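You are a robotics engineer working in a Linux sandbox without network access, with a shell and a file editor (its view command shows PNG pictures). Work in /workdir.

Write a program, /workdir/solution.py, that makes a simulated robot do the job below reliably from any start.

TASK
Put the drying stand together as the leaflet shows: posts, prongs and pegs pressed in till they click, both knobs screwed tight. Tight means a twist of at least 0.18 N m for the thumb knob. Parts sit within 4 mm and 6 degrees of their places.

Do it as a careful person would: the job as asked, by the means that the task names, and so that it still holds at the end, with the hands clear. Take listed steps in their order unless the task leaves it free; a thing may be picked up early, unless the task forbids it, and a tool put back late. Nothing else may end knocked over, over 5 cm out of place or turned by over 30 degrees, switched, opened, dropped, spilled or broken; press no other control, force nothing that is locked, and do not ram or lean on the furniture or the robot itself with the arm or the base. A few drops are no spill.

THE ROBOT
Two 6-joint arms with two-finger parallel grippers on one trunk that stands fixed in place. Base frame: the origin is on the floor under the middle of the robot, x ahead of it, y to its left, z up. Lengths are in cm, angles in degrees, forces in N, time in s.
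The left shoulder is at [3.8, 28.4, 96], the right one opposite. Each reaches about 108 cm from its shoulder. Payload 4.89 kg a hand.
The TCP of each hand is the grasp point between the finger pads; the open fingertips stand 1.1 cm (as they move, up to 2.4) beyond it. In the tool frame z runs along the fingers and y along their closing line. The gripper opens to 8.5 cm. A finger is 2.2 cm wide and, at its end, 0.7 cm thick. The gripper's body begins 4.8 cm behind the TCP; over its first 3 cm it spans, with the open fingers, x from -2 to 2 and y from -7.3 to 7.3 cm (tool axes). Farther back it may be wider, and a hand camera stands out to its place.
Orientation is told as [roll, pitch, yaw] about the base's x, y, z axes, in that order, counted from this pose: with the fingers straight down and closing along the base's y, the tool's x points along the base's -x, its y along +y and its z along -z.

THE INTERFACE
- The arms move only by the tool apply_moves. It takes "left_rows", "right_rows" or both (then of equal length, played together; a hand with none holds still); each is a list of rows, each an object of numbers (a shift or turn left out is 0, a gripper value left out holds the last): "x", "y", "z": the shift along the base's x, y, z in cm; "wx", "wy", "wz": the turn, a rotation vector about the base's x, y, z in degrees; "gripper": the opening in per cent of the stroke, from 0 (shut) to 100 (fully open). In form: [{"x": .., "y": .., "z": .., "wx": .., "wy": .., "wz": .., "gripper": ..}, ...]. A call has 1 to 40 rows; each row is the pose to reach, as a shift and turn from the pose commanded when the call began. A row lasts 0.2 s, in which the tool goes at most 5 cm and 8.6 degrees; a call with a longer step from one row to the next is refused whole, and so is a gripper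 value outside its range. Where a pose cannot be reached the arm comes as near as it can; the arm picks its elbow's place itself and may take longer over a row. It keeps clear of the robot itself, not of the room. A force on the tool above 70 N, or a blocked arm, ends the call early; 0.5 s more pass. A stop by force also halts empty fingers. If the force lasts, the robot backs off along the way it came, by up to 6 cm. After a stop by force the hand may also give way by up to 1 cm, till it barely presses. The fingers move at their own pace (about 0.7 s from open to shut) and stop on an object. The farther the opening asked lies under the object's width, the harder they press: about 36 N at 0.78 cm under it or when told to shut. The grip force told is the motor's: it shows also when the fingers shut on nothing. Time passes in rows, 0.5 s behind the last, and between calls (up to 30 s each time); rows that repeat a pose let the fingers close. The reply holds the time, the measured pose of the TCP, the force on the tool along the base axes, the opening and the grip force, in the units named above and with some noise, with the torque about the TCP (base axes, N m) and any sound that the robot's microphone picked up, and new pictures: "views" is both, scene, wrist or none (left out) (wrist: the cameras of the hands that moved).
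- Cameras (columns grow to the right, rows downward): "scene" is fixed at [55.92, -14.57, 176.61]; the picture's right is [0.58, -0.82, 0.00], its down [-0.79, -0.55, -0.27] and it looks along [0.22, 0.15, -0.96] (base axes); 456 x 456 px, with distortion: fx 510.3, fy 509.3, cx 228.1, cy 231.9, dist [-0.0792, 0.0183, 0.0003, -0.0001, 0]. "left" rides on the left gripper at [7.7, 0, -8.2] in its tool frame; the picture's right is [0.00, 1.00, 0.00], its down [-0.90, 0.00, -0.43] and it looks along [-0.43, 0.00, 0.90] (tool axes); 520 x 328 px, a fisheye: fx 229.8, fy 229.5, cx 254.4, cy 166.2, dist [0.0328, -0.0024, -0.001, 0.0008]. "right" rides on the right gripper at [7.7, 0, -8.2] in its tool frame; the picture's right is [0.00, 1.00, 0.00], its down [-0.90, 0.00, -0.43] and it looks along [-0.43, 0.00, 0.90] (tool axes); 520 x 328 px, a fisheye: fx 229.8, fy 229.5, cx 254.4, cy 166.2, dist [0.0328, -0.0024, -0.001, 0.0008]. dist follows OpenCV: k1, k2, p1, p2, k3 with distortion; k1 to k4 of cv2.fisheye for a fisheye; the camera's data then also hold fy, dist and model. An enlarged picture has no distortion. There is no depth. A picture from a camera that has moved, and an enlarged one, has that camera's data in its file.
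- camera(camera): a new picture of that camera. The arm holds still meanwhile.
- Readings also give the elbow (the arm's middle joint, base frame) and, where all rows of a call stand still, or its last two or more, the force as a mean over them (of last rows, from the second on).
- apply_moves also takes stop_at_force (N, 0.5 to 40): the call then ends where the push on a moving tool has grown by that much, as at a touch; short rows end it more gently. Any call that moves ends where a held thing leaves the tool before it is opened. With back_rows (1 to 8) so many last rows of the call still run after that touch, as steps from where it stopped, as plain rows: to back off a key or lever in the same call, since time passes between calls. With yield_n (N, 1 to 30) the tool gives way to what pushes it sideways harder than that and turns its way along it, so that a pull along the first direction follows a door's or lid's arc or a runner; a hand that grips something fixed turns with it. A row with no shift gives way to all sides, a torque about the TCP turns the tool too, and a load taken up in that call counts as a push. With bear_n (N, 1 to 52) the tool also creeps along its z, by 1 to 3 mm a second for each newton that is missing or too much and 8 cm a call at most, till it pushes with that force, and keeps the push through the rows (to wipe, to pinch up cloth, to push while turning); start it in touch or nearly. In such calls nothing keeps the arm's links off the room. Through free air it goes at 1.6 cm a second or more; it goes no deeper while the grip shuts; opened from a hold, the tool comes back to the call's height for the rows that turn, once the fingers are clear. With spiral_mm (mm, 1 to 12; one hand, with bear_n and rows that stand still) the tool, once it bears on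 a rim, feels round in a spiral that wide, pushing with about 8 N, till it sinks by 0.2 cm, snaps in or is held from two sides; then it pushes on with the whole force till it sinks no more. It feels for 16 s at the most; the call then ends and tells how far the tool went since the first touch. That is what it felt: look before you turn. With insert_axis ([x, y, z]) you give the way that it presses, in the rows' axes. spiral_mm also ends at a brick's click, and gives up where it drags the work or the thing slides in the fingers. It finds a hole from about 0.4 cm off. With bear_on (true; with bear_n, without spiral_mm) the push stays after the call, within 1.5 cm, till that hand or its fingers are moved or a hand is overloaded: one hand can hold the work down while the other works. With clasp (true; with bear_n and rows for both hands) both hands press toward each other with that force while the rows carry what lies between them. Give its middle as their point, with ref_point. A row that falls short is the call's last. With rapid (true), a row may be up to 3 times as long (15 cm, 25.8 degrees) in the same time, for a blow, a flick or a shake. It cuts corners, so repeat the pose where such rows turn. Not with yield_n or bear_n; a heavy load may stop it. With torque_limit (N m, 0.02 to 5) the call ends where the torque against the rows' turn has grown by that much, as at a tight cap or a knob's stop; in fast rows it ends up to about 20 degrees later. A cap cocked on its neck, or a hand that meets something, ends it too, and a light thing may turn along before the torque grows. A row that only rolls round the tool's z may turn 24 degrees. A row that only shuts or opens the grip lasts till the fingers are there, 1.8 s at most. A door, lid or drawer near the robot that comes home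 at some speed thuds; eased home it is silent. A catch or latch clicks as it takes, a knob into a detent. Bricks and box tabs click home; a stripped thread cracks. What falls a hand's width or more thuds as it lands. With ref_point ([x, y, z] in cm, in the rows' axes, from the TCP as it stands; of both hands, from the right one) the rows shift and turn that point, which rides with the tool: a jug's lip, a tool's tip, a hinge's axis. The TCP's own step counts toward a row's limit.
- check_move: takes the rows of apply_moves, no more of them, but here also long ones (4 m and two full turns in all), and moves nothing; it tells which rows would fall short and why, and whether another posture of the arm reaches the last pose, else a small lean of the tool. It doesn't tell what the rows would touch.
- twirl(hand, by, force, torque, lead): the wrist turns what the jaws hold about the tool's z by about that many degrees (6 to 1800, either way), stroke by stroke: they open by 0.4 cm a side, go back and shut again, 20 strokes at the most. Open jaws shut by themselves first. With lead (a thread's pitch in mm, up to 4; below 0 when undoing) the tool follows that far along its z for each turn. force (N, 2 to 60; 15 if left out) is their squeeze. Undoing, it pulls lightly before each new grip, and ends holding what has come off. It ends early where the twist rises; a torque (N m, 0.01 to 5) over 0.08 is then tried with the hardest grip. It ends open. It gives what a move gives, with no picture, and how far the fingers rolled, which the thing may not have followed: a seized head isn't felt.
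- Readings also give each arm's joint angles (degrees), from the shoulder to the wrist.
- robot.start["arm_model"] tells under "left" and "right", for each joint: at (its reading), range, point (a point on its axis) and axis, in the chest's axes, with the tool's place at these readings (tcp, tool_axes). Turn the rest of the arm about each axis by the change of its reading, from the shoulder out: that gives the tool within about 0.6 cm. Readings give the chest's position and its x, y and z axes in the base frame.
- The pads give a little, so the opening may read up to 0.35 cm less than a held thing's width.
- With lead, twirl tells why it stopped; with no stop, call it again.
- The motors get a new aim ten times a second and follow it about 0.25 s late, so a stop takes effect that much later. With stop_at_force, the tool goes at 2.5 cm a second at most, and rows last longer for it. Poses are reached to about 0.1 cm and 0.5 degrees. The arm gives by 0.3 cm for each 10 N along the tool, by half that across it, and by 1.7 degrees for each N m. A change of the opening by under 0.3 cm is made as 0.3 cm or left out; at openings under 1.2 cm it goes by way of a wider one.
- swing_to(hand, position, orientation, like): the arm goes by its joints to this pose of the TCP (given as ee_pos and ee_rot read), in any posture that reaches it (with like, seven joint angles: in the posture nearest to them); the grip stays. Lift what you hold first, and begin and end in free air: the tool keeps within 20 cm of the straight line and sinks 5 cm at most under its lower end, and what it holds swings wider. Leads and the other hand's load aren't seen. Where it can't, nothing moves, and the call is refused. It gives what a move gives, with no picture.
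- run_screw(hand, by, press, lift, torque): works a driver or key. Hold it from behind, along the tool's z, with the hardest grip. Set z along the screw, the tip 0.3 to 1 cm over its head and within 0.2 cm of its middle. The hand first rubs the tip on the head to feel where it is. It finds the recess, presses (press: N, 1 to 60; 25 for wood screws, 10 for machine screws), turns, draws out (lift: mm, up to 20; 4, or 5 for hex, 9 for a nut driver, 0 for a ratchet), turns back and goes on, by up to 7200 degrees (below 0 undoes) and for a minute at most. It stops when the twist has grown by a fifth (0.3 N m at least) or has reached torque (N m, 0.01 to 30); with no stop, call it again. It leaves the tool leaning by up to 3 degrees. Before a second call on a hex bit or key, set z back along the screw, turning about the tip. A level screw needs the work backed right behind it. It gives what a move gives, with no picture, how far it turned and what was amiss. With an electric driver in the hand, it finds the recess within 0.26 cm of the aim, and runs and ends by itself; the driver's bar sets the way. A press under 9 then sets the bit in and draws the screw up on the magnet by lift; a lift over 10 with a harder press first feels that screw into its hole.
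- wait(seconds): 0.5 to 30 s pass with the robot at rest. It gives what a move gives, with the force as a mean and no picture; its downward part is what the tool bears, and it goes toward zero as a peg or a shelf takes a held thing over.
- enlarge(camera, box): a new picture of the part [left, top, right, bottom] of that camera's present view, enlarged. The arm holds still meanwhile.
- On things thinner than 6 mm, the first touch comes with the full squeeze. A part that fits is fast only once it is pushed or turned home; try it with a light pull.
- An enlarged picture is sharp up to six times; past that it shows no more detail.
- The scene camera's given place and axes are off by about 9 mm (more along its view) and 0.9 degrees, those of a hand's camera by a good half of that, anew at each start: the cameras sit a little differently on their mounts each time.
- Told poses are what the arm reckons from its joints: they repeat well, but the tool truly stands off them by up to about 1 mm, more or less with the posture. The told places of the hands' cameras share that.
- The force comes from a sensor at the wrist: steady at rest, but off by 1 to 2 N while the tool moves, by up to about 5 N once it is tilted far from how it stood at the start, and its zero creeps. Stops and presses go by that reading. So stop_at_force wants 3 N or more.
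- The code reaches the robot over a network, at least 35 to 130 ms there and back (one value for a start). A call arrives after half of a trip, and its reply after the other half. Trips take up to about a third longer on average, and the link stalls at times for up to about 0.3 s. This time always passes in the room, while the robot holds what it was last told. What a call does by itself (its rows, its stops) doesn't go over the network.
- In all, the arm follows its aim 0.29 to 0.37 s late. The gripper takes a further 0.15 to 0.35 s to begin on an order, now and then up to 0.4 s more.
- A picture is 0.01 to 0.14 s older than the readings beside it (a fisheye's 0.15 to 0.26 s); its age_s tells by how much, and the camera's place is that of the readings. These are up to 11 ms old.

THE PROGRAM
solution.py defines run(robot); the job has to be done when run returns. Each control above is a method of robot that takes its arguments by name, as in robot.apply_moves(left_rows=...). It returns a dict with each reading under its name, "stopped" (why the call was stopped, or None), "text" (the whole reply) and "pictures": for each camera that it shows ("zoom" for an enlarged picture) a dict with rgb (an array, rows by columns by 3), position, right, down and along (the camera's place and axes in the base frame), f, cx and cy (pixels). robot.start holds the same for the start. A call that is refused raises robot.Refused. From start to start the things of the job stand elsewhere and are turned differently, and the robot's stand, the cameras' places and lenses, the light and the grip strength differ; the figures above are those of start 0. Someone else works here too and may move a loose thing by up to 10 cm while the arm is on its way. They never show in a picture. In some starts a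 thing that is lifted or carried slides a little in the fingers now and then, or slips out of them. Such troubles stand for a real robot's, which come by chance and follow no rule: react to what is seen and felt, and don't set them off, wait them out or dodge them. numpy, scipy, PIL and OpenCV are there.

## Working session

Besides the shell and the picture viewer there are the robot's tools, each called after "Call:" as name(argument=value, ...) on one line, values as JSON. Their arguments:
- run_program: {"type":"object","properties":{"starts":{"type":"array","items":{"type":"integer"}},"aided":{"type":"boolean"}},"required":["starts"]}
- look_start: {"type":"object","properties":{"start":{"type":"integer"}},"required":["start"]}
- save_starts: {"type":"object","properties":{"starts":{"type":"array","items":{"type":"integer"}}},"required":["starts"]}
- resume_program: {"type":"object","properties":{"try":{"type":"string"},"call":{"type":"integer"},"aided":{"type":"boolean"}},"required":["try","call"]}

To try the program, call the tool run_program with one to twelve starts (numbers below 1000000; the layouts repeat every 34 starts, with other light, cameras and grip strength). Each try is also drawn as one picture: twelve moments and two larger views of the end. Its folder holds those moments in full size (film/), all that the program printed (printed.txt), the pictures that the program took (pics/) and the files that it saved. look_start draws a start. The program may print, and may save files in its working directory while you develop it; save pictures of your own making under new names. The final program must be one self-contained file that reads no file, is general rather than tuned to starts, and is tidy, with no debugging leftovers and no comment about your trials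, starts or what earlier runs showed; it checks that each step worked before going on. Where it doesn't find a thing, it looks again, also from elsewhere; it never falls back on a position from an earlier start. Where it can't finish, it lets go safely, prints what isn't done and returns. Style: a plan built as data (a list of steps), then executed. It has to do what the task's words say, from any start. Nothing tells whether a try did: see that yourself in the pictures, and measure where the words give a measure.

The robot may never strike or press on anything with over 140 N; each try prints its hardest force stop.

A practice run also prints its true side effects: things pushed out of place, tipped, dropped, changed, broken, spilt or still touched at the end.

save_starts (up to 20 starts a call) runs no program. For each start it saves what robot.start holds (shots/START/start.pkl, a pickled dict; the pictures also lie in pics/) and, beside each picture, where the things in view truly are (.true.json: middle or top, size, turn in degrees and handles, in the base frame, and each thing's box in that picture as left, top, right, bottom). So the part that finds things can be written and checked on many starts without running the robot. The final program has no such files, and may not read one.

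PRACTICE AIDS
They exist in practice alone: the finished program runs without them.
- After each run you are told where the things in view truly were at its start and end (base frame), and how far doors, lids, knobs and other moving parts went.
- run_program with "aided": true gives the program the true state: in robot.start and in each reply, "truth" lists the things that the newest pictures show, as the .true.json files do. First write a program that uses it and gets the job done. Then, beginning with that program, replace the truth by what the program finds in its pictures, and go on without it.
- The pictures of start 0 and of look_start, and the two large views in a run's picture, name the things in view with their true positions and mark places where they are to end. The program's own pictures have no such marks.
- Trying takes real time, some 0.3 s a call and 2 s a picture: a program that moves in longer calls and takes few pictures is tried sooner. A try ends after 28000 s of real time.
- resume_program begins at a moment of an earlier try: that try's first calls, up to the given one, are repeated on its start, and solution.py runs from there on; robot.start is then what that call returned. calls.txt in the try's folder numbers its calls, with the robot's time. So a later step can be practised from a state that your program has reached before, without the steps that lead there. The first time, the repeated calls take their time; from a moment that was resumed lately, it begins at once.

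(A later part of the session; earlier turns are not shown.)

Call:
run_program(starts=[219,205,241,243,246,248,249,250,254,255,256,260], aided=true)

```text
start 219: the program ran to its end; ended at 1673 s after 746 calls; force stops 0; side effects: none; picture: runs/028_start219/film.png
truly, at the start (base frame, cm): drying stand base middle [87.6, 14.0, 76.1], turned -94.0 degrees; cloth rail middle [81.2, -21.5, 76.4], turned -90.0 degrees; chopstick holder middle [86.3, -11.5, 79.2], turned 180.0 degrees; wooden post middle [92.7, -9.0, 84.3], turned -90.0 degrees; thumb knob middle [73.8, -29.4, 75.0], turned -75.0 degrees; wooden post middle [92.7, -14.0, 84.3], turned -90.0 degrees; thumb knob middle [88.2, -17.9, 75.8], turned -18.0 degrees; bottle prong middle [92.7, -19.0, 82.6], turned 180.0 degrees; bottle prong middle [92.7, -24.0, 82.6], turned 180.0 degrees; glass peg middle [92.7, -29.0, 79.8], turned 180.0 degrees; glass peg middle [92.7, -34.0, 79.8], turned 180.0 degrees; parts board middle [87.5, -21.5, 75.3], turned -90.0 degrees
truly, at the end (base frame, cm): drying stand base middle [87.7, 13.8, 76.1], turned -95.0 degrees; cloth rail middle [92.4, 13.5, 92.4], turned -94.0 degrees; chopstick holder middle [83.6, 0.9, 81.8], turned -168.0 degrees; wooden post middle [93.2, 25.4, 84.3], turned -95.0 degrees; thumb knob middle [91.3, 1.5, 94.0], turned -30.0 degrees; wooden post middle [91.3, 1.5, 84.3], turned 175.0 degrees; thumb knob middle [93.2, 25.4, 94.0], turned 47.0 degrees; bottle prong middle [85.8, 27.8, 83.4], turned -155.0 degrees; bottle prong middle [85.2, 21.1, 83.4], turned -145.0 degrees; glass peg middle [84.7, 14.3, 80.7], turned -129.0 degrees; glass peg middle [84.2, 7.5, 80.6], turned -155.0 degrees
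The drying stand is put together.
['410:the post does not go in', '568:the knob is not where it was'] wall 2852 cpu 146

start 205: the program ran to its end; ended at 1170 s after 517 calls; force stops 0; side effects: none; picture: runs/028_start205/film.png
truly, at the start (base frame, cm): drying stand base middle [81.2, 21.5, 76.1], turned -89.0 degrees; cloth rail middle [76.2, -16.5, 76.4], turned -90.0 degrees; chopstick holder middle [81.3, -6.5, 79.2], turned 180.0 degrees; wooden post middle [87.7, -4.0, 84.3], turned -90.0 degrees; thumb knob middle [81.7, -16.2, 75.8], turned -160.0 degrees; wooden post middle [87.7, -9.0, 84.3], turned -90.0 degrees; thumb knob middle [65.6, -12.8, 75.0], turned 133.0 degrees; bottle prong middle [87.7, -14.0, 82.6], turned 180.0 degrees; bottle prong middle [87.7, -19.0, 82.6], turned 180.0 degrees; glass peg middle [87.7, -24.0, 79.8], turned 180.0 degrees; glass peg middle [87.7, -29.0, 79.8], turned 180.0 degrees
truly, at the end (base frame, cm): drying stand base middle [81.1, 21.5, 76.1], turned -89.0 degrees; cloth rail middle [85.8, 21.5, 92.4], turned -89.0 degrees; chopstick holder middle [78.2, 8.2, 81.8], turned -174.0 degrees; wooden post middle [85.9, 9.5, 84.3], turned -179.0 degrees; thumb knob middle [85.6, 33.5, 94.0], turned -84.0 degrees; wooden post middle [85.6, 33.5, 84.3], turned -89.0 degrees; thumb knob middle [85.9, 9.5, 94.0], turned -59.0 degrees; bottle prong middle [78.0, 35.2, 83.4], turned -149.0 degrees; bottle prong middle [78.1, 28.4, 83.4], turned -149.0 degrees; glass peg middle [78.2, 14.8, 80.6], turned -149.0 degrees; glass peg middle [78.1, 21.6, 80.6], turned -169.0 degrees
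The drying stand is put together.
[] wall 2045 cpu 70

start 241: the program ran to its end; ended at 1257 s after 568 calls; force stops 0; side effects: none; picture: runs/028_start241/film.png
truly, at the start (base frame, cm): drying stand base middle [81.3, 27.8, 76.1], turned -91.0 degrees; cloth rail middle [76.2, -6.5, 76.4], turned -90.0 degrees; chopstick holder middle [81.3, 3.5, 79.2], turned 180.0 degrees; wooden post middle [87.7, 6.0, 84.3], turned -90.0 degrees; thumb knob middle [65.3, -5.2, 75.0], turned -4.0 degrees; wooden post middle [87.7, 1.0, 84.3], turned -90.0 degrees; thumb knob middle [69.2, -10.8, 75.0], turned 60.0 degrees; bottle prong middle [87.7, -4.0, 82.6], turned 180.0 degrees; bottle prong middle [87.7, -9.0, 82.6], turned 180.0 degrees; glass peg middle [87.7, -14.0, 79.8], turned 180.0 degrees; glass peg middle [87.7, -19.0, 79.8], turned 180.0 degrees; parts board middle [82.5, -6.5, 75.3], turned -90.0 degrees; yellow t-shirt middle [98.5, -35.8, 77.2], its own corners (two of the hem, then the upper outer ends) [[97.9, -27.9, 74.1], [98.8, -35.2, 74.1], [88.6, -40.7, 74.1], [106.1, -30.4, 74.1]], the middle of its top edge [96.1, -44.2, 74.5], 20% lying open
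truly, at the end (base frame, cm): drying stand base middle [81.4, 27.9, 76.1], turned -91.0 degrees; cloth rail middle [86.0, 27.7, 92.4], turned -91.0 degrees; chopstick holder middle [78.2, 14.6, 81.8], turned -172.0 degrees; wooden post middle [85.8, 15.8, 84.3], turned -1.0 degrees; thumb knob middle [85.8, 15.8, 94.0], turned 173.0 degrees; wooden post middle [86.1, 39.8, 84.3], turned -91.0 degrees; thumb knob middle [86.1, 39.8, 94.0], turned -123.0 degrees; bottle prong middle [78.5, 41.7, 83.4], turned -151.0 degrees; bottle prong middle [78.4, 34.9, 83.4], turned -150.0 degrees; glass peg middle [78.4, 28.1, 80.7], turned -151.0 degrees; glass peg middle [78.3, 21.3, 80.6], turned -161.0 degrees
The drying stand is put together.
[] wall 2199 cpu 89

start 243: the program ran to its end; ended at 1108 s after 532 calls; force stops 0; side effects: none; picture: runs/028_start243/film.png
truly, at the start (base frame, cm): drying stand base middle [80.5, 26.5, 76.1], turned -173.0 degrees; cloth rail middle [76.2, -11.5, 76.4], turned -90.0 degrees; chopstick holder middle [81.3, -1.5, 79.2], turned 180.0 degrees; wooden post middle [87.7, 1.0, 84.3], turned -90.0 degrees; thumb knob middle [69.3, -20.9, 75.0], turned 28.0 degrees; wooden post middle [87.7, -4.0, 84.3], turned -90.0 degrees; thumb knob middle [68.5, -8.7, 75.0], turned 163.0 degrees; bottle prong middle [87.7, -9.0, 82.6], turned 180.0 degrees; bottle prong middle [87.7, -14.0, 82.6], turned 180.0 degrees; glass peg middle [87.7, -19.0, 79.8], turned 180.0 degrees; glass peg middle [87.7, -24.0, 79.8], turned 180.0 degrees; parts board middle [82.5, -11.5, 75.3], turned -90.0 degrees
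truly, at the end (base frame, cm): drying stand base middle [80.4, 26.4, 76.1], turned -173.0 degrees; cloth rail middle [80.8, 21.7, 92.4], turned 6.0 degrees; chopstick holder middle [66.9, 27.8, 81.8], turned 166.0 degrees; wooden post middle [92.8, 23.2, 84.3], turned -83.0 degrees; thumb knob middle [92.8, 23.2, 94.0], turned 112.0 degrees; wooden post middle [69.0, 20.4, 84.3], turned -173.0 degrees; thumb knob middle [69.0, 20.4, 94.0], turned -41.0 degrees; bottle prong middle [93.7, 30.9, 83.4], turned -168.0 degrees; bottle prong middle [87.0, 30.1, 83.4], turned -153.0 degrees; glass peg middle [80.2, 29.4, 80.6], turned -164.0 degrees; glass peg middle [73.4, 28.6, 80.6], turned -153.0 degrees
The drying stand is put together.
[] wall 2047 cpu 68

start 246: the program ran to its end; ended at 1264 s after 570 calls; force stops 0; side effects: none; picture: runs/028_start246/film.png
truly, at the start (base frame, cm): drying stand base middle [83.2, 25.5, 76.1], turned -91.0 degrees; cloth rail middle [75.3, -23.3, 76.1], turned -93.0 degrees; chopstick holder middle [82.4, -2.5, 79.2], turned 79.0 degrees; wooden post middle [87.7, 1.0, 84.3], turned -90.0 degrees; thumb knob middle [83.3, -13.5, 75.8], turned -65.0 degrees; wooden post middle [87.7, -4.0, 84.3], turned -90.0 degrees; thumb knob middle [81.7, -23.5, 75.8], turned 180.0 degrees; bottle prong middle [87.7, -9.0, 82.6], turned 180.0 degrees; bottle prong middle [87.7, -14.0, 82.6], turned 180.0 degrees; glass peg middle [87.7, -19.0, 79.8], turned 180.0 degrees; glass peg middle [87.7, -24.0, 79.8], turned 180.0 degrees; parts board middle [82.5, -11.5, 75.3], turned -90.0 degrees
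truly, at the end (base frame, cm): drying stand base middle [83.3, 25.3, 76.1], turned -91.0 degrees; cloth rail middle [87.9, 25.1, 92.4], turned -91.0 degrees; chopstick holder middle [80.2, 12.1, 82.0], turned 88.0 degrees; wooden post middle [87.6, 13.2, 84.3], turned -1.0 degrees; thumb knob middle [88.1, 37.2, 94.0], turned 26.0 degrees; wooden post middle [88.1, 37.2, 84.3], turned -91.0 degrees; thumb knob middle [87.6, 13.2, 94.0], turned -87.0 degrees; bottle prong middle [80.6, 39.2, 83.4], turned -151.0 degrees; bottle prong middle [80.4, 32.4, 83.4], turned -151.0 degrees; glass peg middle [80.1, 18.8, 80.6], turned -161.0 degrees; glass peg middle [80.3, 25.6, 80.7], turned -151.0 degrees
The drying stand is put together.
['268:the rail is not where it was'] wall 2190 cpu 75

start 248: the program ran to its end; ended at 1427 s after 671 calls; force stops 0; side effects: none; picture: runs/028_start248/film.png
truly, at the start (base frame, cm): drying stand base middle [87.8, 14.2, 76.1], turned -90.0 degrees; cloth rail middle [75.1, -21.7, 75.0], turned 102.0 degrees; chopstick holder middle [86.3, -11.5, 79.2], turned 180.0 degrees; wooden post middle [92.7, -9.0, 84.3], turned -90.0 degrees; thumb knob middle [83.1, -20.9, 75.8], turned -107.0 degrees; wooden post middle [92.7, -14.0, 84.3], turned -90.0 degrees; thumb knob middle [84.0, -34.6, 75.8], turned -91.0 degrees; bottle prong middle [92.7, -19.0, 82.6], turned 180.0 degrees; bottle prong middle [92.7, -24.0, 82.6], turned 180.0 degrees; glass peg middle [92.7, -29.0, 79.8], turned 180.0 degrees; glass peg middle [92.7, -34.0, 79.8], turned 180.0 degrees
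truly, at the end (base frame, cm): drying stand base middle [87.9, 14.2, 76.1], turned -90.0 degrees; cloth rail middle [92.5, 14.1, 92.4], turned -91.0 degrees; chopstick holder middle [84.8, 1.1, 81.8], turned -175.0 degrees; wooden post middle [92.6, 26.2, 84.3], turned -91.0 degrees; thumb knob middle [92.4, 2.2, 94.0], turned -66.0 degrees; wooden post middle [92.4, 2.2, 84.3], turned 180.0 degrees; thumb knob middle [92.6, 26.2, 94.0], turned 5.0 degrees; bottle prong middle [84.9, 21.3, 83.4], turned -161.0 degrees; bottle prong middle [85.0, 28.1, 83.4], turned -150.0 degrees; glass peg middle [84.9, 14.5, 80.6], turned -131.0 degrees; glass peg middle [84.8, 7.7, 80.7], turned -161.0 degrees
The drying stand is put together.
[] wall 2634 cpu 132

start 249: the program ran to its end; ended at 1124 s after 514 calls; force stops 0; side effects: none; picture: runs/028_start249/film.png
truly, at the start (base frame, cm): drying stand base middle [81.4, 16.0, 76.1], turned -93.0 degrees; cloth rail middle [76.2, -21.5, 76.4], turned -90.0 degrees; chopstick holder middle [81.3, -11.5, 79.2], turned 180.0 degrees; wooden post middle [87.7, -9.0, 84.3], turned -90.0 degrees; thumb knob middle [80.7, -18.2, 75.8], turned 175.0 degrees; wooden post middle [87.7, -14.0, 84.3], turned -90.0 degrees; thumb knob middle [69.1, -23.4, 75.0], turned -44.0 degrees; bottle prong middle [87.7, -19.0, 82.6], turned 180.0 degrees; bottle prong middle [87.7, -24.0, 82.6], turned 180.0 degrees; glass peg middle [87.7, -29.0, 79.8], turned 180.0 degrees; glass peg middle [87.7, -34.0, 79.8], turned 180.0 degrees; parts board middle [82.5, -21.5, 75.3], turned -90.0 degrees
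truly, at the end (base frame, cm): drying stand base middle [81.7, 15.9, 76.1], turned -93.0 degrees; cloth rail middle [86.2, 15.5, 92.4], turned -93.0 degrees; chopstick holder middle [77.9, 3.0, 81.8], turned -175.0 degrees; wooden post middle [86.9, 27.6, 84.3], turned -93.0 degrees; thumb knob middle [86.9, 27.6, 94.0], turned -129.0 degrees; wooden post middle [85.6, 3.7, 84.3], turned 177.0 degrees; thumb knob middle [85.6, 3.7, 94.0], turned 33.0 degrees; bottle prong middle [79.4, 29.8, 83.4], turned -154.0 degrees; bottle prong middle [79.1, 23.1, 83.4], turned -144.0 degrees; glass peg middle [78.7, 16.3, 80.6], turned -134.0 degrees; glass peg middle [78.3, 9.5, 80.6], turned -153.0 degrees
The drying stand is put together.
[] wall 2041 cpu 68

start 250: the program ran to its end; ended at 1069 s after 492 calls; force stops 0; side effects: none; picture: runs/028_start250/film.png
truly, at the start (base frame, cm): drying stand base middle [81.9, 29.6, 76.1], turned -98.0 degrees; cloth rail middle [67.2, -10.1, 74.6], turned 88.0 degrees; chopstick holder middle [81.3, 3.5, 79.2], turned 180.0 degrees; wooden post middle [87.7, 6.0, 84.3], turned -90.0 degrees; thumb knob middle [72.1, -19.7, 75.0], turned -7.0 degrees; wooden post middle [87.7, 1.0, 84.3], turned -90.0 degrees; thumb knob middle [83.7, -21.5, 75.8], turned -75.0 degrees; bottle prong middle [87.7, -4.0, 82.6], turned 180.0 degrees; bottle prong middle [87.7, -9.0, 82.6], turned 180.0 degrees; glass peg middle [87.7, -14.0, 79.8], turned 180.0 degrees; glass peg middle [87.7, -19.0, 79.8], turned 180.0 degrees; parts board middle [82.5, -6.5, 75.3], turned -90.0 degrees; yellow t-shirt middle [98.5, -35.8, 77.2], its own corners (two of the hem, then the upper outer ends) [[97.9, -27.9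, 74.1], [98.8, -35.2, 74.1], [88.6, -40.7, 74.1], [106.1, -30.4, 74.1]], the middle of its top edge [96.1, -44.2, 74.5], 20% lying open
truly, at the end (base frame, cm): drying stand base middle [81.6, 29.6, 76.1], turned -97.0 degrees; cloth rail middle [86.2, 28.9, 92.4], turned -97.0 degrees; chopstick holder middle [76.9, 16.9, 81.8], turned -173.0 degrees; wooden post middle [84.7, 17.1, 84.3], turned -7.0 degrees; thumb knob middle [84.7, 17.1, 94.0], turned 93.0 degrees; wooden post middle [87.6, 41.0, 84.3], turned -97.0 degrees; thumb knob middle [87.6, 41.0, 94.0], turned 5.0 degrees; bottle prong middle [80.3, 43.7, 83.4], turned -147.0 degrees; bottle prong middle [79.5, 36.9, 83.4], turned -157.0 degrees; glass peg middle [78.6, 30.2, 80.7], turned -147.0 degrees; glass peg middle [77.8, 23.4, 80.7], turned -157.0 degrees
The drying stand is put together.
[] wall 1895 cpu 68

start 254: the program ran to its end; ended at 1189 s after 537 calls; force stops 0; side effects: none; picture: runs/028_start254/film.png
truly, at the start (base frame, cm): drying stand base middle [79.1, 24.9, 76.1], turned -87.0 degrees; cloth rail middle [76.2, -11.5, 76.4], turned -90.0 degrees; chopstick holder middle [81.3, -1.5, 79.2], turned 180.0 degrees; wooden post middle [87.7, 1.0, 84.3], turned -90.0 degrees; thumb knob middle [70.0, -8.6, 75.0], turned 105.0 degrees; wooden post middle [87.7, -4.0, 84.3], turned -90.0 degrees; thumb knob middle [68.8, -18.9, 75.0], turned 52.0 degrees; bottle prong middle [87.7, -9.0, 82.6], turned 180.0 degrees; bottle prong middle [87.7, -14.0, 82.6], turned 180.0 degrees; glass peg middle [87.7, -19.0, 79.8], turned 180.0 degrees; glass peg middle [87.7, -24.0, 79.8], turned 180.0 degrees
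truly, at the end (base frame, cm): drying stand base middle [79.1, 24.9, 76.1], turned -87.0 degrees; cloth rail middle [83.8, 25.0, 92.4], turned -87.0 degrees; chopstick holder middle [76.7, 11.7, 81.8], turned -180.0 degrees; wooden post middle [84.2, 13.1, 84.3], turned 3.0 degrees; thumb knob middle [84.2, 13.1, 94.0], turned -85.0 degrees; wooden post middle [83.1, 37.1, 84.3], turned -87.0 degrees; thumb knob middle [83.1, 37.1, 94.0], turned -116.0 degrees; bottle prong middle [75.4, 38.5, 83.4], turned -148.0 degrees; bottle prong middle [75.7, 31.7, 83.4], turned -148.0 degrees; glass peg middle [76.4, 18.2, 80.7], turned -158.0 degrees; glass peg middle [76.1, 25.0, 80.6], turned -168.0 degrees
The drying stand is put together.
['1075:the holder does not sit in its place', '1165:the hand has not got round the holder'] wall 2042 cpu 94

start 255: the program ran to its end; ended at 1227 s after 554 calls; force stops 0; side effects: none; picture: runs/028_start255/film.png
truly, at the start (base frame, cm): drying stand base middle [76.3, 37.7, 76.1], turned 105.0 degrees; cloth rail middle [70.7, -13.7, 74.6], turned -83.0 degrees; chopstick holder middle [80.3, 9.7, 79.2], turned -163.0 degrees; wooden post middle [87.7, 11.0, 84.3], turned -90.0 degrees; thumb knob middle [77.5, -15.5, 75.8], turned -18.0 degrees; wooden post middle [87.7, 6.0, 84.3], turned -90.0 degrees; thumb knob middle [82.8, -17.6, 75.6], turned 119.0 degrees; bottle prong middle [87.7, 1.0, 82.6], turned 180.0 degrees; bottle prong middle [87.7, -4.0, 82.6], turned 180.0 degrees; glass peg middle [87.7, -9.0, 79.8], turned 180.0 degrees; glass peg middle [87.7, -14.0, 79.8], turned 180.0 degrees; parts board middle [82.5, -1.5, 75.3], turned -90.0 degrees
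truly, at the end (base frame, cm): drying stand base middle [76.1, 37.8, 76.1], turned 104.0 degrees; cloth rail middle [71.6, 36.7, 92.4], turned -75.0 degrees; chopstick holder middle [75.7, 51.4, 81.8], turned 111.0 degrees; wooden post middle [74.7, 25.0, 84.3], turned -76.0 degrees; thumb knob middle [74.7, 25.0, 94.0], turned 174.0 degrees; wooden post middle [68.7, 48.3, 84.3], turned 14.0 degrees; thumb knob middle [68.7, 48.3, 94.0], turned -75.0 degrees; bottle prong middle [82.5, 25.2, 83.4], turned 108.0 degrees; bottle prong middle [80.8, 31.8, 83.4], turned -146.0 degrees; glass peg middle [79.1, 38.4, 80.7], turned 95.0 degrees; glass peg middle [77.4, 45.0, 80.7], turned -26.0 degrees
truly, parts that move: brown carton right bottom flap turns from 90 (shut) to 0 (open) degrees: -0 at the start, -0 to -0 on the way, -0 at the end; brown carton back bottom flap turns from 90 (shut) to 0 (open) degrees: 0 at the start, 0 to 0 on the way, 0 at the end
The drying stand is put together.
[] wall 2203 cpu 84

start 256: the program ran to its end; ended at 1128 s after 495 calls; force stops 0; side effects: none; picture: runs/028_start256/film.png
truly, at the start (base frame, cm): drying stand base middle [79.3, 27.7, 76.1], turned 89.0 degrees; cloth rail middle [76.2, -11.5, 76.4], turned -90.0 degrees; chopstick holder middle [81.3, -1.5, 79.2], turned 180.0 degrees; wooden post middle [87.7, 1.0, 84.3], turned -90.0 degrees; thumb knob middle [82.8, -9.0, 75.8], turned 16.0 degrees; wooden post middle [87.7, -4.0, 84.3], turned -90.0 degrees; thumb knob middle [69.2, -6.2, 75.0], turned -65.0 degrees; bottle prong middle [87.7, -9.0, 82.6], turned 180.0 degrees; bottle prong middle [87.7, -14.0, 82.6], turned 180.0 degrees; glass peg middle [87.7, -19.0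, 79.8], turned 180.0 degrees; glass peg middle [87.7, -24.0, 79.8], turned 180.0 degrees
truly, at the end (base frame, cm): drying stand base middle [79.2, 27.6, 76.1], turned 89.0 degrees; cloth rail middle [74.6, 27.8, 92.4], turned 89.0 degrees; chopstick holder middle [82.4, 40.7, 81.8], turned -35.0 degrees; wooden post middle [74.9, 39.7, 84.3], turned -1.0 degrees; thumb knob middle [74.4, 15.7, 94.0], turned -97.0 degrees; wooden post middle [74.4, 15.7, 84.3], turned -91.0 degrees; thumb knob middle [74.9, 39.7, 94.0], turned 125.0 degrees; bottle prong middle [81.9, 13.8, 83.4], turned 79.0 degrees; bottle prong middle [82.1, 20.6, 83.4], turned 98.0 degrees; glass peg middle [82.2, 27.4, 80.7], turned 99.0 degrees; glass peg middle [82.3, 34.1, 80.6], turned 99.0 degrees
The drying stand is put together.
['585:the knob is not where it was'] wall 1988 cpu 88

start 260: the program ran to its end; ended at 1318 s after 605 calls; force stops 0; side effects: none; picture: runs/028_start260/film.png
truly, at the start (base frame, cm): drying stand base middle [80.8, 7.4, 76.1], turned -2.0 degrees; cloth rail middle [72.0, -32.3, 75.2], turned -111.0 degrees; chopstick holder middle [76.7, -6.9, 79.2], turned 16.0 degrees; wooden post middle [87.7, -9.0, 84.3], turned -90.0 degrees; thumb knob middle [82.1, -23.2, 75.8], turned -87.0 degrees; wooden post middle [87.7, -14.0, 84.3], turned -90.0 degrees; thumb knob middle [83.3, -35.9, 75.8], turned 115.0 degrees; bottle prong middle [87.7, -19.0, 82.6], turned 180.0 degrees; bottle prong middle [87.7, -24.0, 82.6], turned 180.0 degrees; glass peg middle [87.7, -29.0, 79.8], turned 180.0 degrees; glass peg middle [87.7, -34.0, 79.8], turned 180.0 degrees; parts board middle [82.5, -21.5, 75.3], turned -90.0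 degrees
truly, at the end (base frame, cm): drying stand base middle [80.9, 7.4, 76.1], turned -2.0 degrees; cloth rail middle [81.1, 12.1, 92.4], turned 178.0 degrees; chopstick holder middle [93.9, 3.9, 81.8], turned 30.0 degrees; wooden post middle [93.0, 11.6, 84.3], turned -92.0 degrees; thumb knob middle [93.0, 11.6, 94.0], turned -37.0 degrees; wooden post middle [69.0, 12.4, 84.3], turned -92.0 degrees; thumb knob middle [69.0, 12.4, 94.0], turned -63.0 degrees; bottle prong middle [73.8, 4.7, 83.4], turned -163.0 degrees; bottle prong middle [67.0, 4.9, 83.4], turned -172.0 degrees; glass peg middle [80.5, 4.4, 80.7], turned -122.0 degrees; glass peg middle [87.3, 4.2, 80.7], turned -152.0 degrees
The drying stand is put together.
[] wall 2306 cpu 80
```

```bash
cd /workdir; for s in 246 254; do echo == $s; awk '/== holder/{f=1} f' runs/028_start$s/log.txt | cut -c1-230; done; ls runs/028_start246/pics | tail -4
```

```text
== 246
543 t1210 == holder
543 t1210  plan holder [left 0.03 tilt 22.00 [-0.06 0.00 7.55]] 0.0s
550 t1228   reach left holder(82.33,-2.63,74.80 y-19.6 t0.0) T[82.4, -2.5, 79.2] z74.8 y79 t0 q [0.56 0.68] sweep 0.00
551 t1231   grip 21.20 5.32
553 t1234   load a [0.65 0.69 0.68] dfoot [-0.06 0.01 -0.08] rot [0.03 0.29 0.01] holder(82.27,-2.67,78.05 y-19.8 t0.4) T[82.4, -2.6, 82.4] z78.0 y80 t0 gap 5.32
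556 t1237   load a [0.54 0.53 0.53] dfoot [-0.21 0.03 -0.06] rot [0.06 0.59 0.01] holder(80.02,12.15,79.89 y-11.8 t0.9) T[79.9, 12.2, 84.3] z79.9 y88 t0 gap 5.32
559 t1242   lined q [0.91 0.54] base(83.24,25.29,74.00 y-91.6 t0.0) sweep 0.00 turn [0.04 -0.12 0.24]
562 t1249   down 4.00 -> 0.35 lat [0.05 0.01] F [0.59 -0.68 1.50]
563 t1251   down 8.00 -> 0.32 lat [0.12 0.02] F [0.19 -0.58 2.20]
564 t1251   load a [0.75 0.75 0.43] dfoot [0.18 0.00 -0.04] rot [0.11 -1.15 0.00] holder(79.82,12.23,77.87 y-11.9 t1.0) T[80.0, 12.3, 82.2] z77.8 y88 t1 gap 5.32
568 t1258   sits holder(79.72,12.29,77.68 y-91.5 t5.7) 0.70 T[80.2, 12.1, 82.0] z77.3 y88 t6 base(83.23,25.23,74.00 y-91.6 t0.0) T[83.3, 25.3, 76.1] z74.0 y-91 t0
== 254
460 t1023 == holder
460 t1023  plan holder [left 0.06 tilt 22.00 [-0.06 0.00 7.55]] 0.0s
467 t1040   reach left holder(81.25,-1.48,74.80 y-20.4 t0.0) T[81.3, -1.5, 79.2] z74.8 y180 t0 q [0.59 0.76] sweep 0.00
468 t1043   grip 24.20 5.38
470 t1046   load a [0.68 0.70 0.69] dfoot [-0.15 -0.03 0.08] rot [0.02 0.78 -0.00] holder(81.34,-1.41,77.95 y-20.6 t0.9) T[81.3, -1.4, 82.4] z78.0 y-180 t0 gap 5.38
473 t1049   load a [0.72 0.71 0.54] dfoot [-0.31 -0.01 0.13] rot [-0.12 0.99 -0.03] holder(76.87,11.66,79.82 y-17.2 t0.9) T[76.7, 11.7, 84.3] z79.9 y-176 t0 gap 5.38
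476 t1054   lined q [0.86 0.67] base(79.04,24.97,74.00 y-87.4 t0.0) sweep 0.00 turn [0.12 0.16 -0.13]
479 t1059   down 4.00 -> 0.35 lat [0.01 -0.02] F [-0.23 0.19 2.00]
480 t1059   load a [0.65 0.66 0.59] dfoot [-0.03 -0.00 -0.03] rot [-0.14 0.87 0.00] holder(76.68,11.62,77.88 y-17.2 t1.2) T[76.6, 11.7, 82.3] z77.9 y-176 t0 gap 5.31
484 t1066   sits None 0.72 None base(79.03,24.94,74.00 y-87.3 t0.0) T[79.1, 24.9, 76.1] z74.0 y-87 t0
490 t1076   sits None 0.73 None base(79.14,24.92,74.00 y-87.3 t0.0) T[79.1, 24.9, 76.1] z74.0 y-87 t0
490 t1076 TROUBLE the holder does not sit in its place
490 t1076 == holder
493 t1081  review [base board post post prong prong peg peg leaflet rail knob knob]
499 t1092   sits None 0.69 None base(79.13,24.93,74.00 y-87.3 t0.0) T[79.1, 24.9, 76.1] z74.0 y-87 t0
505 t1105  measure holder(89.61,36.89,74.79 y-0.2 t0.0) -> [0.20 holder(88.10,34.73,74.00 y-8.1 t0.0)]
513 t1122  measure holder(76.48,-22.10,74.81 y-0.1 t0.1) -> [0.23 holder(76.21,-25.04,74.81 y2.0 t0.0)]
519 t1146  measure holder(77.13,10.85,77.46 y-0.1 t0.1) -> [0.00 holder(77.00,11.24,77.50 y-11.4 t0.0)]
519 t1146  measure holder(85.74,8.99,80.29 y-87.6 t90.0) -> [0.52 holder(74.09,9.45,80.20 y93.1 t90.0)]
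519 t1146 found holder(74.09,9.45,80.20 y93.1 t90.0) T[76.8, 11.3, 82.0] z77.3 y-176 t6 q 0.52 1
519 t1146  plan holder None 0.2s
519 t1146  plan holder [left 0.09 tilt 22.00 [-0.06 0.00 7.55]] 0.0s
519 t1146  plan holder [left 3.92 tilt 79.00 [-0.91 0.00 4.44]] 1.3s
525 t1166 TROUBLE the hand has not got round the holder
525 t1166 == holder
528 t1172  review [base board post post prong prong peg peg leaflet rail knob knob]
534 t1183   sits holder(76.74,11.69,77.33 y-86.7 t0.5) 0.69 T[76.7, 11.7, 81.8] z77.4 y-180 t0 base(79.13,24.93,74.00 y-87.3 t0.0) T[79.1, 24.9, 76.1] z74.0 y-87 t0
535 t1183   sits holder(76.75,11.79,77.33 y-86.9 t0.9) 0.69 T[76.7, 11.7, 81.8] z77.4 y-180 t0 base(79.15,24.98,74.00 y-87.3 t0.0) T[79.1, 24.9, 76.1] z74.0 y-87 t0
616_left.json
616_left.png
620_left.json
620_left.png
```

```bash
cd /workdir; cat src/85_fitting.py
```

```text
# ---------------------------------------------------------------------------- fitting the parts

TRIAL_OFFSETS = np.array([(0, 0, 0), (1, 0, 0), (-1, 0, 0), (0, 1, 0), (0, -1, 0), (2, 0, 0), (-2, 0, 0)])
DEEPEST = 1.8
HARDEST_PRESS = 32
LANDING = 0.785
ADVANCE = 0.125 / 360
LAST_STRETCH = 170
TIGHT, HOLD_DOWN = 0.25, 14


def line_up(cell, hand, step):
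    """Hover over a step's seat and measure the base from there; gives the visit and the part's goal."""
    base = cell.base
    visit, frame, (wide, close) = hover(cell, hand, step.goal(base))
    seat = inverse(base.pose) @ frame
    if not track_base(cell, [wide]):
        cell.forget(base)
        raise Trouble("the base is not where it was")
    if step.shape in (*RODS, HOLDER):
        loose = sliding(base, 0.1, 0.005, grazing([close]))
        refine({base: loose}, [close], cell.things, (0.15, 0.08, 0.05))
    cell.follow_base()
    square_up(cell, hand, base.pose @ seat)
    cell.body.tare(hand)
    return visit, base.pose @ seat


def correct_by_touch(cell, hand, excess):
    """Correct the held part's model by a touch that has shown its foot to be lower by excess.

    The error lies mostly along the camera's line of sight, and a long part swings with it.
    """
    part, tool = cell.carried(hand), cell.body.tool(hand)
    foot = part.pose[:3, 3]
    sight, lever = unit(foot - place(tool, CAMERA)), foot - place(part.pose, part.hinge)
    shift = -excess * (sight[2] * sight + 0.04 * UP) / (sight[2] ** 2 + 0.04)
    swing = np.degrees(np.cross(lever, shift)) / (lever @ lever + 36)
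    part.grip = inverse(shifted(turned(part.pose, swing, foot), shift)) @ tool


def lift_out(cell, hand, step, why):
    """Take the held part out of its seat again, and give up this attempt."""
    cell.held[hand].seat = None
    cell.body.shift(hand, (step.rim + 1.5) * UP, step=0.3, stop_at_force=2 * TOUCH)
    raise Trouble(f"the {step.shape.name} {why}")


def insert(cell, hand, step):
    """Lower the held part past the rim of its seat, trying round about in small steps."""
    _, frame = line_up(cell, hand, step)
    part, play = cell.held[hand], 0.045 if step.shape is POST else 0.12
    seen_grip, inside = part.grip, min(step.rim - 0.45, 1.1)
    points = itertools.cycle(place(frame, play * TRIAL_OFFSETS))
    point = next(points)
    for trial in range(len(TRIAL_OFFSETS) + 2):
        height = come_down(cell, hand, point, step.rim, -DEEPEST - 0.2)
        if height < -DEEPEST:
            break
        if height < -0.3:
            correct_by_touch(cell, hand, height)
        if step.shape is not RAIL and inside < height < step.rim - 0.15:
            height = lower(cell, hand, point, inside - 0.5, 2 * TOUCH)
        if height < inside:
            part.seat = step.seat
            return
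        excess = height - step.rim
        if step.shape is not RAIL and (0.15 if trial else 0) <= abs(excess) < 1.1:
            correct_by_touch(cell, hand, excess)
            cell.body.shift(hand, (0.7 - min(excess, 0)) * UP, step=0.3, stop_at_force=2 * TOUCH)
            square_up(cell, hand, frame)
        else:
            point = next(points)
    part.grip = seen_grip
    lift_out(cell, hand, step, "does not go in")


def leave(cell, part, step):
    """Let go of the rail or the holder, once it is seen to be down all round."""
    for hand in list(cell.held):
        refit_load(cell, hand, [cell.body.look(hand)])
        if lean(part.pose) > 2.5 or abs(part.pose[2, 3] - TABLE - step.height) > 0.45:
            lift_out(cell, hand, step, "has caught on one side")
        let_go(cell, hand)


def reach_seated(cell, part, step):
    """Bring the open fingers of either hand round a part that is in its seat."""
    transfer = plan_transfer(part, step.goal(cell.base), cell.solids(part))
    if not transfer:
        raise Trouble(f"no way to get hold of the {part.shape.name}")
    reach_for(cell, transfer, transfer.leave)
    cell.body.tare(transfer.hand)
    return transfer


def is_fast(body, hand):
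    """Whether the held part resists a light pull."""
    body.relax(hand)
    body.bear_more(hand, -6)
    pull = -body.bearing(hand)
    body.bear_more(hand, 6)
    return pull > 2.5


def press(body, hand):
    """Press ever harder, till a catch clicks or the hand sinks; tells whether it has clicked."""
    start = body.tool(hand)[2, 3]
    for _ in range(16):
        if "snap" in body.heard or body.bearing(hand) > HARDEST_PRESS or body.tool(hand)[2, 3] < start - 1.4:
            break
        body.bear_more(hand, 7 if body.bearing(hand) < 6 else 3.5)
    return "snap" in body.heard


def push_on(cell, part):
    """Push on the top of a part in its seat with the shut fingers, till it clicks or is firmly home."""
    body, expected = cell.body, part.middle
    way = plan_push([place(part.pose, (part.shape.height + 2.2) * UP)], [cell.solids()], 0.5)
    if not way:
        raise Trouble(f"no way to push on the {part.shape.name}")
    hand, above = way
    body.grip(hand, 0)
    cell.travel(hand, above)
    track_base(cell, [body.look(hand)])
    body.shift(hand, part.middle - expected - 0.8 * UP, step=0.4, stop_at_force=TOUCH)
    body.tare(hand)
    body.heard.discard("snap")
    has_touched = body.shift(hand, -2.2 * UP, step=0.13, stop_at_force=TOUCH)
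    is_home = has_touched and (press(body, hand) or body.bearing(hand) > HARDEST_PRESS)
    body.relax(hand)
    body.line(hand, above, step=0.5, stop_at_force=15)
    if not is_home:
        raise Trouble(f"the fingers have slid off the {part.shape.name}")


def press_home(cell, part, step):
    """Press a post, prong or peg into its hole till it clicks: in the fingers, or else on its top."""
    for hand in list(cell.held):
        press(cell.body, hand)
        let_go(cell, hand)
    cell.follow_base()
    if "snap" not in cell.body.heard:
        push_on(cell, part)


def press_again(cell):
    """Push on every post, prong and peg once more; on a post by way of its knob, if it has one."""
    fitted = [part for part in cell.things if part.seat is not None and part.shape in (*RODS, KNOB)]
    for part in fitted:
        if not any(length((other.seat - part.seat)[:2, 3]) < 1 and other.seat[2, 3] > part.seat[2, 3]
                   for other in fitted):
            push_on(cell, part)


def stroke(body, hand, axis, angle, rate, **options):
    """Turn a hand about a knob's axis: clockwise down the thread, or back; gives how far it got."""
    start = body.aim[hand]
    tools = [shifted(turned(start, -turn * UP, axis), -max(turn, 0) * ADVANCE * UP)
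             for turn in angle * eased([0, abs(angle) / rate])]
    if body.play(hand, tools + tools[-1:], pressing=True, **options):
        return (180 - turn_between(start, body.aim[hand])[2] - angle / 2) % 360 - 180 + angle / 2
    return angle


def start_thread(cell, hand, step):
    """Set the held knob on its stud and turn it till the thread has caught, trying round about."""
    body, knob = cell.body, cell.held[hand]
    visit, frame = line_up(cell, hand, step)
    excess = come_down(cell, hand, frame[:3, 3], LANDING, 0.1) - LANDING
    if abs(excess) < 0.3:
        correct_by_touch(cell, hand, excess)
    for offset in TRIAL_OFFSETS:
        axis = place(frame, 0.3 * offset)
        come_down(cell, hand, axis, LANDING, 0.3)
        body.bear(hand, TOUCH)
        gone = stroke(body, hand, axis, 40, 6)
        if is_fast(body, hand):
            gone += stroke(body, hand, axis, min(visit.sweep, 90) - gone, 8)
            knob.seat = shifted(step.seat, (LANDING - gone * ADVANCE) * UP)
            body.grip(hand, opening(KNOB))
            stroke(body, hand, axis, -gone, 8)
            let_go(cell, hand)
            return
        body.shift(hand, 0.7 * UP, step=0.2, stop_at_force=TOUCH)
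        stroke(body, hand, axis, -gone, 8)
    lift_out(cell, hand, step, "does not catch its thread")


def twist(body, hand, axis):
    """The torque on a hand about an upright axis."""
    return (body.torque(hand) + np.cross(body.tool(hand)[:3, 3] - axis, body.force(hand)) / 100)[2]


def tighten(body, hand, axis, sweep, idle):
    """Turn a knob in small steps, holding its post down.

    Gives how far it went, and whether two steps in a row have shown it to be tight.
    """
    body.bear(hand, HOLD_DOWN)
    gone, twists = 0.0, [0.0, 0.0]
    while sweep - gone > 1:
        gone += stroke(body, hand, axis, min(sweep - gone, 8 if twists[-1] < TIGHT / 2 else 3), 4)
        twists.append(twist(body, hand, axis) - idle)
        if min(twists[-2:]) > TIGHT:
            body.pause(hand)
            body.pause(hand)
            return gone, True
    return gone, False


def screw_down(cell, knob, step):
    """Turn a knob on its stud, stroke by stroke, till it is tight."""
    body, transfer = cell.body, reach_seated(cell, knob, step)
    hand, sweep, axis = transfer.hand, transfer.leave.sweep, knob.pose[:3, 3]
    start = shifted(body.aim[hand], -knob.seat[2, 3] * UP)
    left, is_tight, idle = (knob.seat[2, 3] - step.height) / ADVANCE, False, []
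    while not is_tight and left > -720:
        idle.append(twist(body, hand, axis))
        close_on(cell, transfer)
        gone = 0.0
        if left > LAST_STRETCH + 20:
            if len(idle) == 1:
                body.bear(hand, TOUCH)
            gone = stroke(body, hand, axis, min(sweep, left - LAST_STRETCH), 8, torque_limit=TIGHT)
        if gone < sweep - 20:
            more, is_tight = tighten(body, hand, axis, sweep - gone, np.median(idle))
            gone += more
        left -= gone
        knob.seat = shifted(step.seat, max(left, 0) * ADVANCE * UP)
        body.relax(hand)
        body.grip(hand, opening(KNOB))
        stroke(body, hand, axis, -gone, 8)
        body.line(hand, shifted(start, knob.seat[2, 3] * UP))
    let_go(cell, hand)
    if not is_tight:
        cell.forget(knob)
        raise Trouble("the knob does not get tight")
```

```bash
cd /workdir; for d in runs/02[5-8]_*; do [ -f $d/log.txt ] && awk -v d=${d#runs/} '/== holder/{f=1} f&&/down/{printf "%s %s(%s %s) ", (n++?"":d), $6, $8, $9} f&&/sits/{printf "| %s %s %s %s %s %s %s %s %s ", $4,$5,$6,$7,$8,$9,$10,$11,$13} END{if(n)print ""}' $d/log.txt; done | sed 's/holder//; s/_start/ /' | cut -c1-190
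```

```text
025 141 -0.27([0.05 0.01])  -0.31([0.06 -0.06]) | (66.46,28.02,77.36 y-174.7 t1.4) 0.80 T[66.8, 28.0, 81.8] z77.4 t0 
025 144 -0.13([0.04 0.01]) | (79.99,12.51,77.33 y-90.8 t1.2) 0.68 T[80.1, 12.4, 81.8] z77.4 t0 
025 145 0.45([0.01 -0.03])  -0.09([-0.08 -0.01]) | (75.94,12.97,77.26 y-82.6 t0.8) 0.82 T[76.0, 13.0, 81.8] z77.4 t0 
025 146 0.41([0.14 -0.06])  0.38([0.09 -0.05])  0.30([-0.05 -0.03]) | (84.44,0.93,77.31 y-91.4 t1.0) 0.73 T[84.6, 1.0, 81.8] z77.4 t0 
| None 0.31 None base(81.52,15.92,74.00 y-92.9 t0.0) T[81.5, 15.9, z74.0 | None 0.31 None base(81.51,15.88,74.00 y-92.9 t0.0) T[81.5, 15.9, z74.0 | None 0.33 None base(81.54,15.90,74.00 y-92
025 148 0.33([0.13 -0.02]) | (77.19,16.92,77.29 y-98.2 t0.6) 0.67 T[77.2, 16.9, 81.8] z77.4 t0 
025 152 0.40([0.07 0.03])  -0.08([0.03 0.05]) | (76.70,11.85,77.38 y-87.0 t0.9) 0.71 T[76.9, 11.8, 81.8] z77.4 t0 
025 153 -0.07([-0.05 -0.01]) | (75.70,51.53,77.41 y105.1 t1.1) 0.80 T[75.8, 51.3, 81.8] z77.4 t0 
025 155 0.33([0.08 0.03]) | (76.55,16.97,77.38 y-80.1 t1.2) 0.69 T[76.8, 16.9, 81.8] z77.4 t0 
025 158 0.69([0.04 0.07])  0.74([0.02 -0.00])  0.40([0.17 0.04])  0.41([0.15 0.04])  0.33([0.02 -0.05]) | (94.14,4.12,77.30 y-1.9 t1.1) 0.71 T[93.9, 4.1, 81.8] z77.4 t0 
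| None 0.21 None base(81.30,21.39,74.00 y-90.5 t0.0) T[81.4, 21.4, z74.0 | None 0.18 None base(81.30,21.39,74.00 y-90.5 t0.0) T[81.4, 21.4, z74.0 | None 0.20 None base(81.31,21.38,74.00 y-90
| None 0.18 None base(76.27,39.50,74.00 y103.3 t0.0) T[76.3, 39.6, z74.0 | None 0.18 None base(76.28,39.50,74.00 y103.3 t0.0) T[76.3, 39.6, z74.0 | None 0.27 None base(80.39,26.49,74.00 y-17
| None 0.21 None base(83.28,25.54,74.00 y-91.0 t0.0) T[83.3, 25.4, z74.0 026 178 0.42([0.19 -0.05])  0.37([0.20 -0.03])  0.32([0.05 0.05])  0.39([0.14 -0.06])  0.33([0.17 -0.08]) | None 0.69
026 180 -0.85([0.06 0.00])  0.40([-0.03 0.01])  0.38([-0.03 -0.04])  0.79([0.04 -0.00])  0.75([-0.02 -0.04])  0.80([0.10 -0.01])  0.76([-0.05 -0.02])  0.81([0.02 -0.04])  0.74([-0.00 -0.01])
| None 0.23 None base(76.07,28.95,74.00 y-93.8 t0.0) T[76.1, 28.9, z74.0 026 183 0.49([0.12 -0.04])  0.35([0.20 -0.06]) | (72.24,16.03,77.37 y-93.6 t1.3) 0.64 T[72.2, 15.9, 81.8] z77.4 t0 
| None 0.17 None base(76.29,37.63,74.00 y104.8 t0.0) T[76.3, 37.7, z74.0 | (80.38,16.87,77.75 y-89.9 t0.6) 0.38 T[83.4, 8.8, 78.4] z73.7 t75 | holder(80.54,16.82,77.71 y-89.9 t0.2) 0.37 T[83
027 206 0.38([0.12 0.07])  0.34([0.16 0.06]) | (93.72,17.40,77.35 y8.3 t1.3) 0.62 T[93.7, 17.6, 81.8] z77.4 t0 
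027 208 0.06([0.05 -0.00]) | (76.07,53.38,77.43 y102.9 t1.9) 0.78 T[76.0, 53.1, 81.8] z77.4 t0 
027 210 0.48([0.07 0.08])  -0.02([-0.00 -0.00]) | (94.56,24.58,77.46 y2.9 t0.6) 0.58 T[94.7, 24.7, 81.8] z77.4 t0 
027 213 -0.09([0.04 0.03]) | (75.75,13.25,77.42 y-81.8 t1.1) 0.64 T[76.0, 13.2, 81.8] z77.4 t0 
027 217 0.45([0.02 -0.02])  0.32([0.12 -0.04]) | (72.31,16.05,77.27 y-93.3 t0.9) 0.69 T[72.3, 16.0, 81.8] z77.4 t0 
027 218 0.34([0.10 -0.01]) | (77.27,21.16,77.37 y-69.3 t0.8) 0.75 T[77.3, 21.2, 81.8] z77.4 t0 
027 224 0.62([0.08 -0.02])  0.58([0.14 -0.04])  0.47([0.15 -0.07])  0.43([0.23 -0.05])  0.46([0.06 -0.02])  0.45([0.03 -0.02])  1.28([-0.07 0.02])  0.61([0.11 -0.05])  0.59([0.15 -0.03])  0.
027 227 -0.12([0.02 -0.03]) | (79.21,10.22,77.29 y-85.9 t1.0) 0.71 T[79.1, 10.1, 81.8] z77.4 t0 
028 205 0.35([0.07 -0.07])  0.35([0.10 -0.11]) | (78.18,8.20,77.26 y-89.4 t1.2) 0.77 T[78.2, 8.2, 81.8] z77.4 t0 
028 219 0.37([0.16 -0.05])  -0.04([0.14 -0.01]) | (83.56,0.85,77.28 y-95.4 t0.8) 0.66 T[83.6, 0.9, 81.8] z77.4 t0 
028 241 0.61([0.05 0.01])  0.58([0.17 -0.01])  0.42([0.15 -0.03])  0.39([0.21 -0.03])  0.83([0.01 0.06])  0.92([-0.08 0.02])  0.37([0.03 0.07])  0.36([0.04 0.06])  1.26([-0.05 0.03])  0.90([
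028 243 0.51([0.12 -0.00])  0.49([0.14 0.01])  0.32([0.06 -0.03]) | (67.06,27.81,77.35 y-173.2 t1.3) 0.72 T[66.9, 27.8, 81.8] z77.4 t0 
028 246 0.35([0.05 0.01])  0.32([0.12 0.02]) | (79.72,12.29,77.68 y-91.5 t5.7) 0.70 T[80.2, 12.1, 82.0] z77.3 t6 
028 248 0.43([0.09 -0.02])  0.34([0.13 -0.01]) | (84.93,1.07,77.30 y-90.8 t0.6) 0.65 T[84.8, 1.1, 81.8] z77.4 t0 
028 249 0.67([0.00 -0.00])  0.53([0.07 -0.13])  0.45([0.10 -0.17])  0.33([-0.02 -0.02]) | (77.90,2.78,77.25 y-93.6 t1.2) 0.73 T[77.9, 3.0, 81.8] z77.4 t0 
028 250 0.01([0.05 -0.03]) | (76.87,16.96,77.47 y-96.9 t1.1) 0.73 T[76.9, 16.9, 81.8] z77.4 t0 
028 254 0.35([0.01 -0.02]) | None 0.72 None base(79.03,24.94,74.00 y-87.3 t0.0) T[79.1, 24.9, z74.0 | None 0.73 None base(79.14,24.92,74.00 y-87.3 t0.0) T[79.1, 24.9, z74.0 | None 0.69 None 
028 255 -0.02([-0.03 -0.06]) | (75.63,51.74,77.41 y104.6 t1.7) 0.71 T[75.7, 51.4, 81.8] z77.4 t0 
028 256 -0.05([0.04 -0.00]) | (82.50,40.67,77.24 y88.8 t1.2) 0.66 T[82.4, 40.7, 81.8] z77.4 t0 
028 260 0.70([0.04 0.04])  0.80([0.02 0.02])  0.45([0.15 0.00])  0.43([0.10 -0.01])  0.74([-0.07 -0.11])  0.84([0.03 0.03])  0.81([0.08 -0.12])  0.37([-0.00 -0.01])  0.35([0.10 0.01])  1.52(
```

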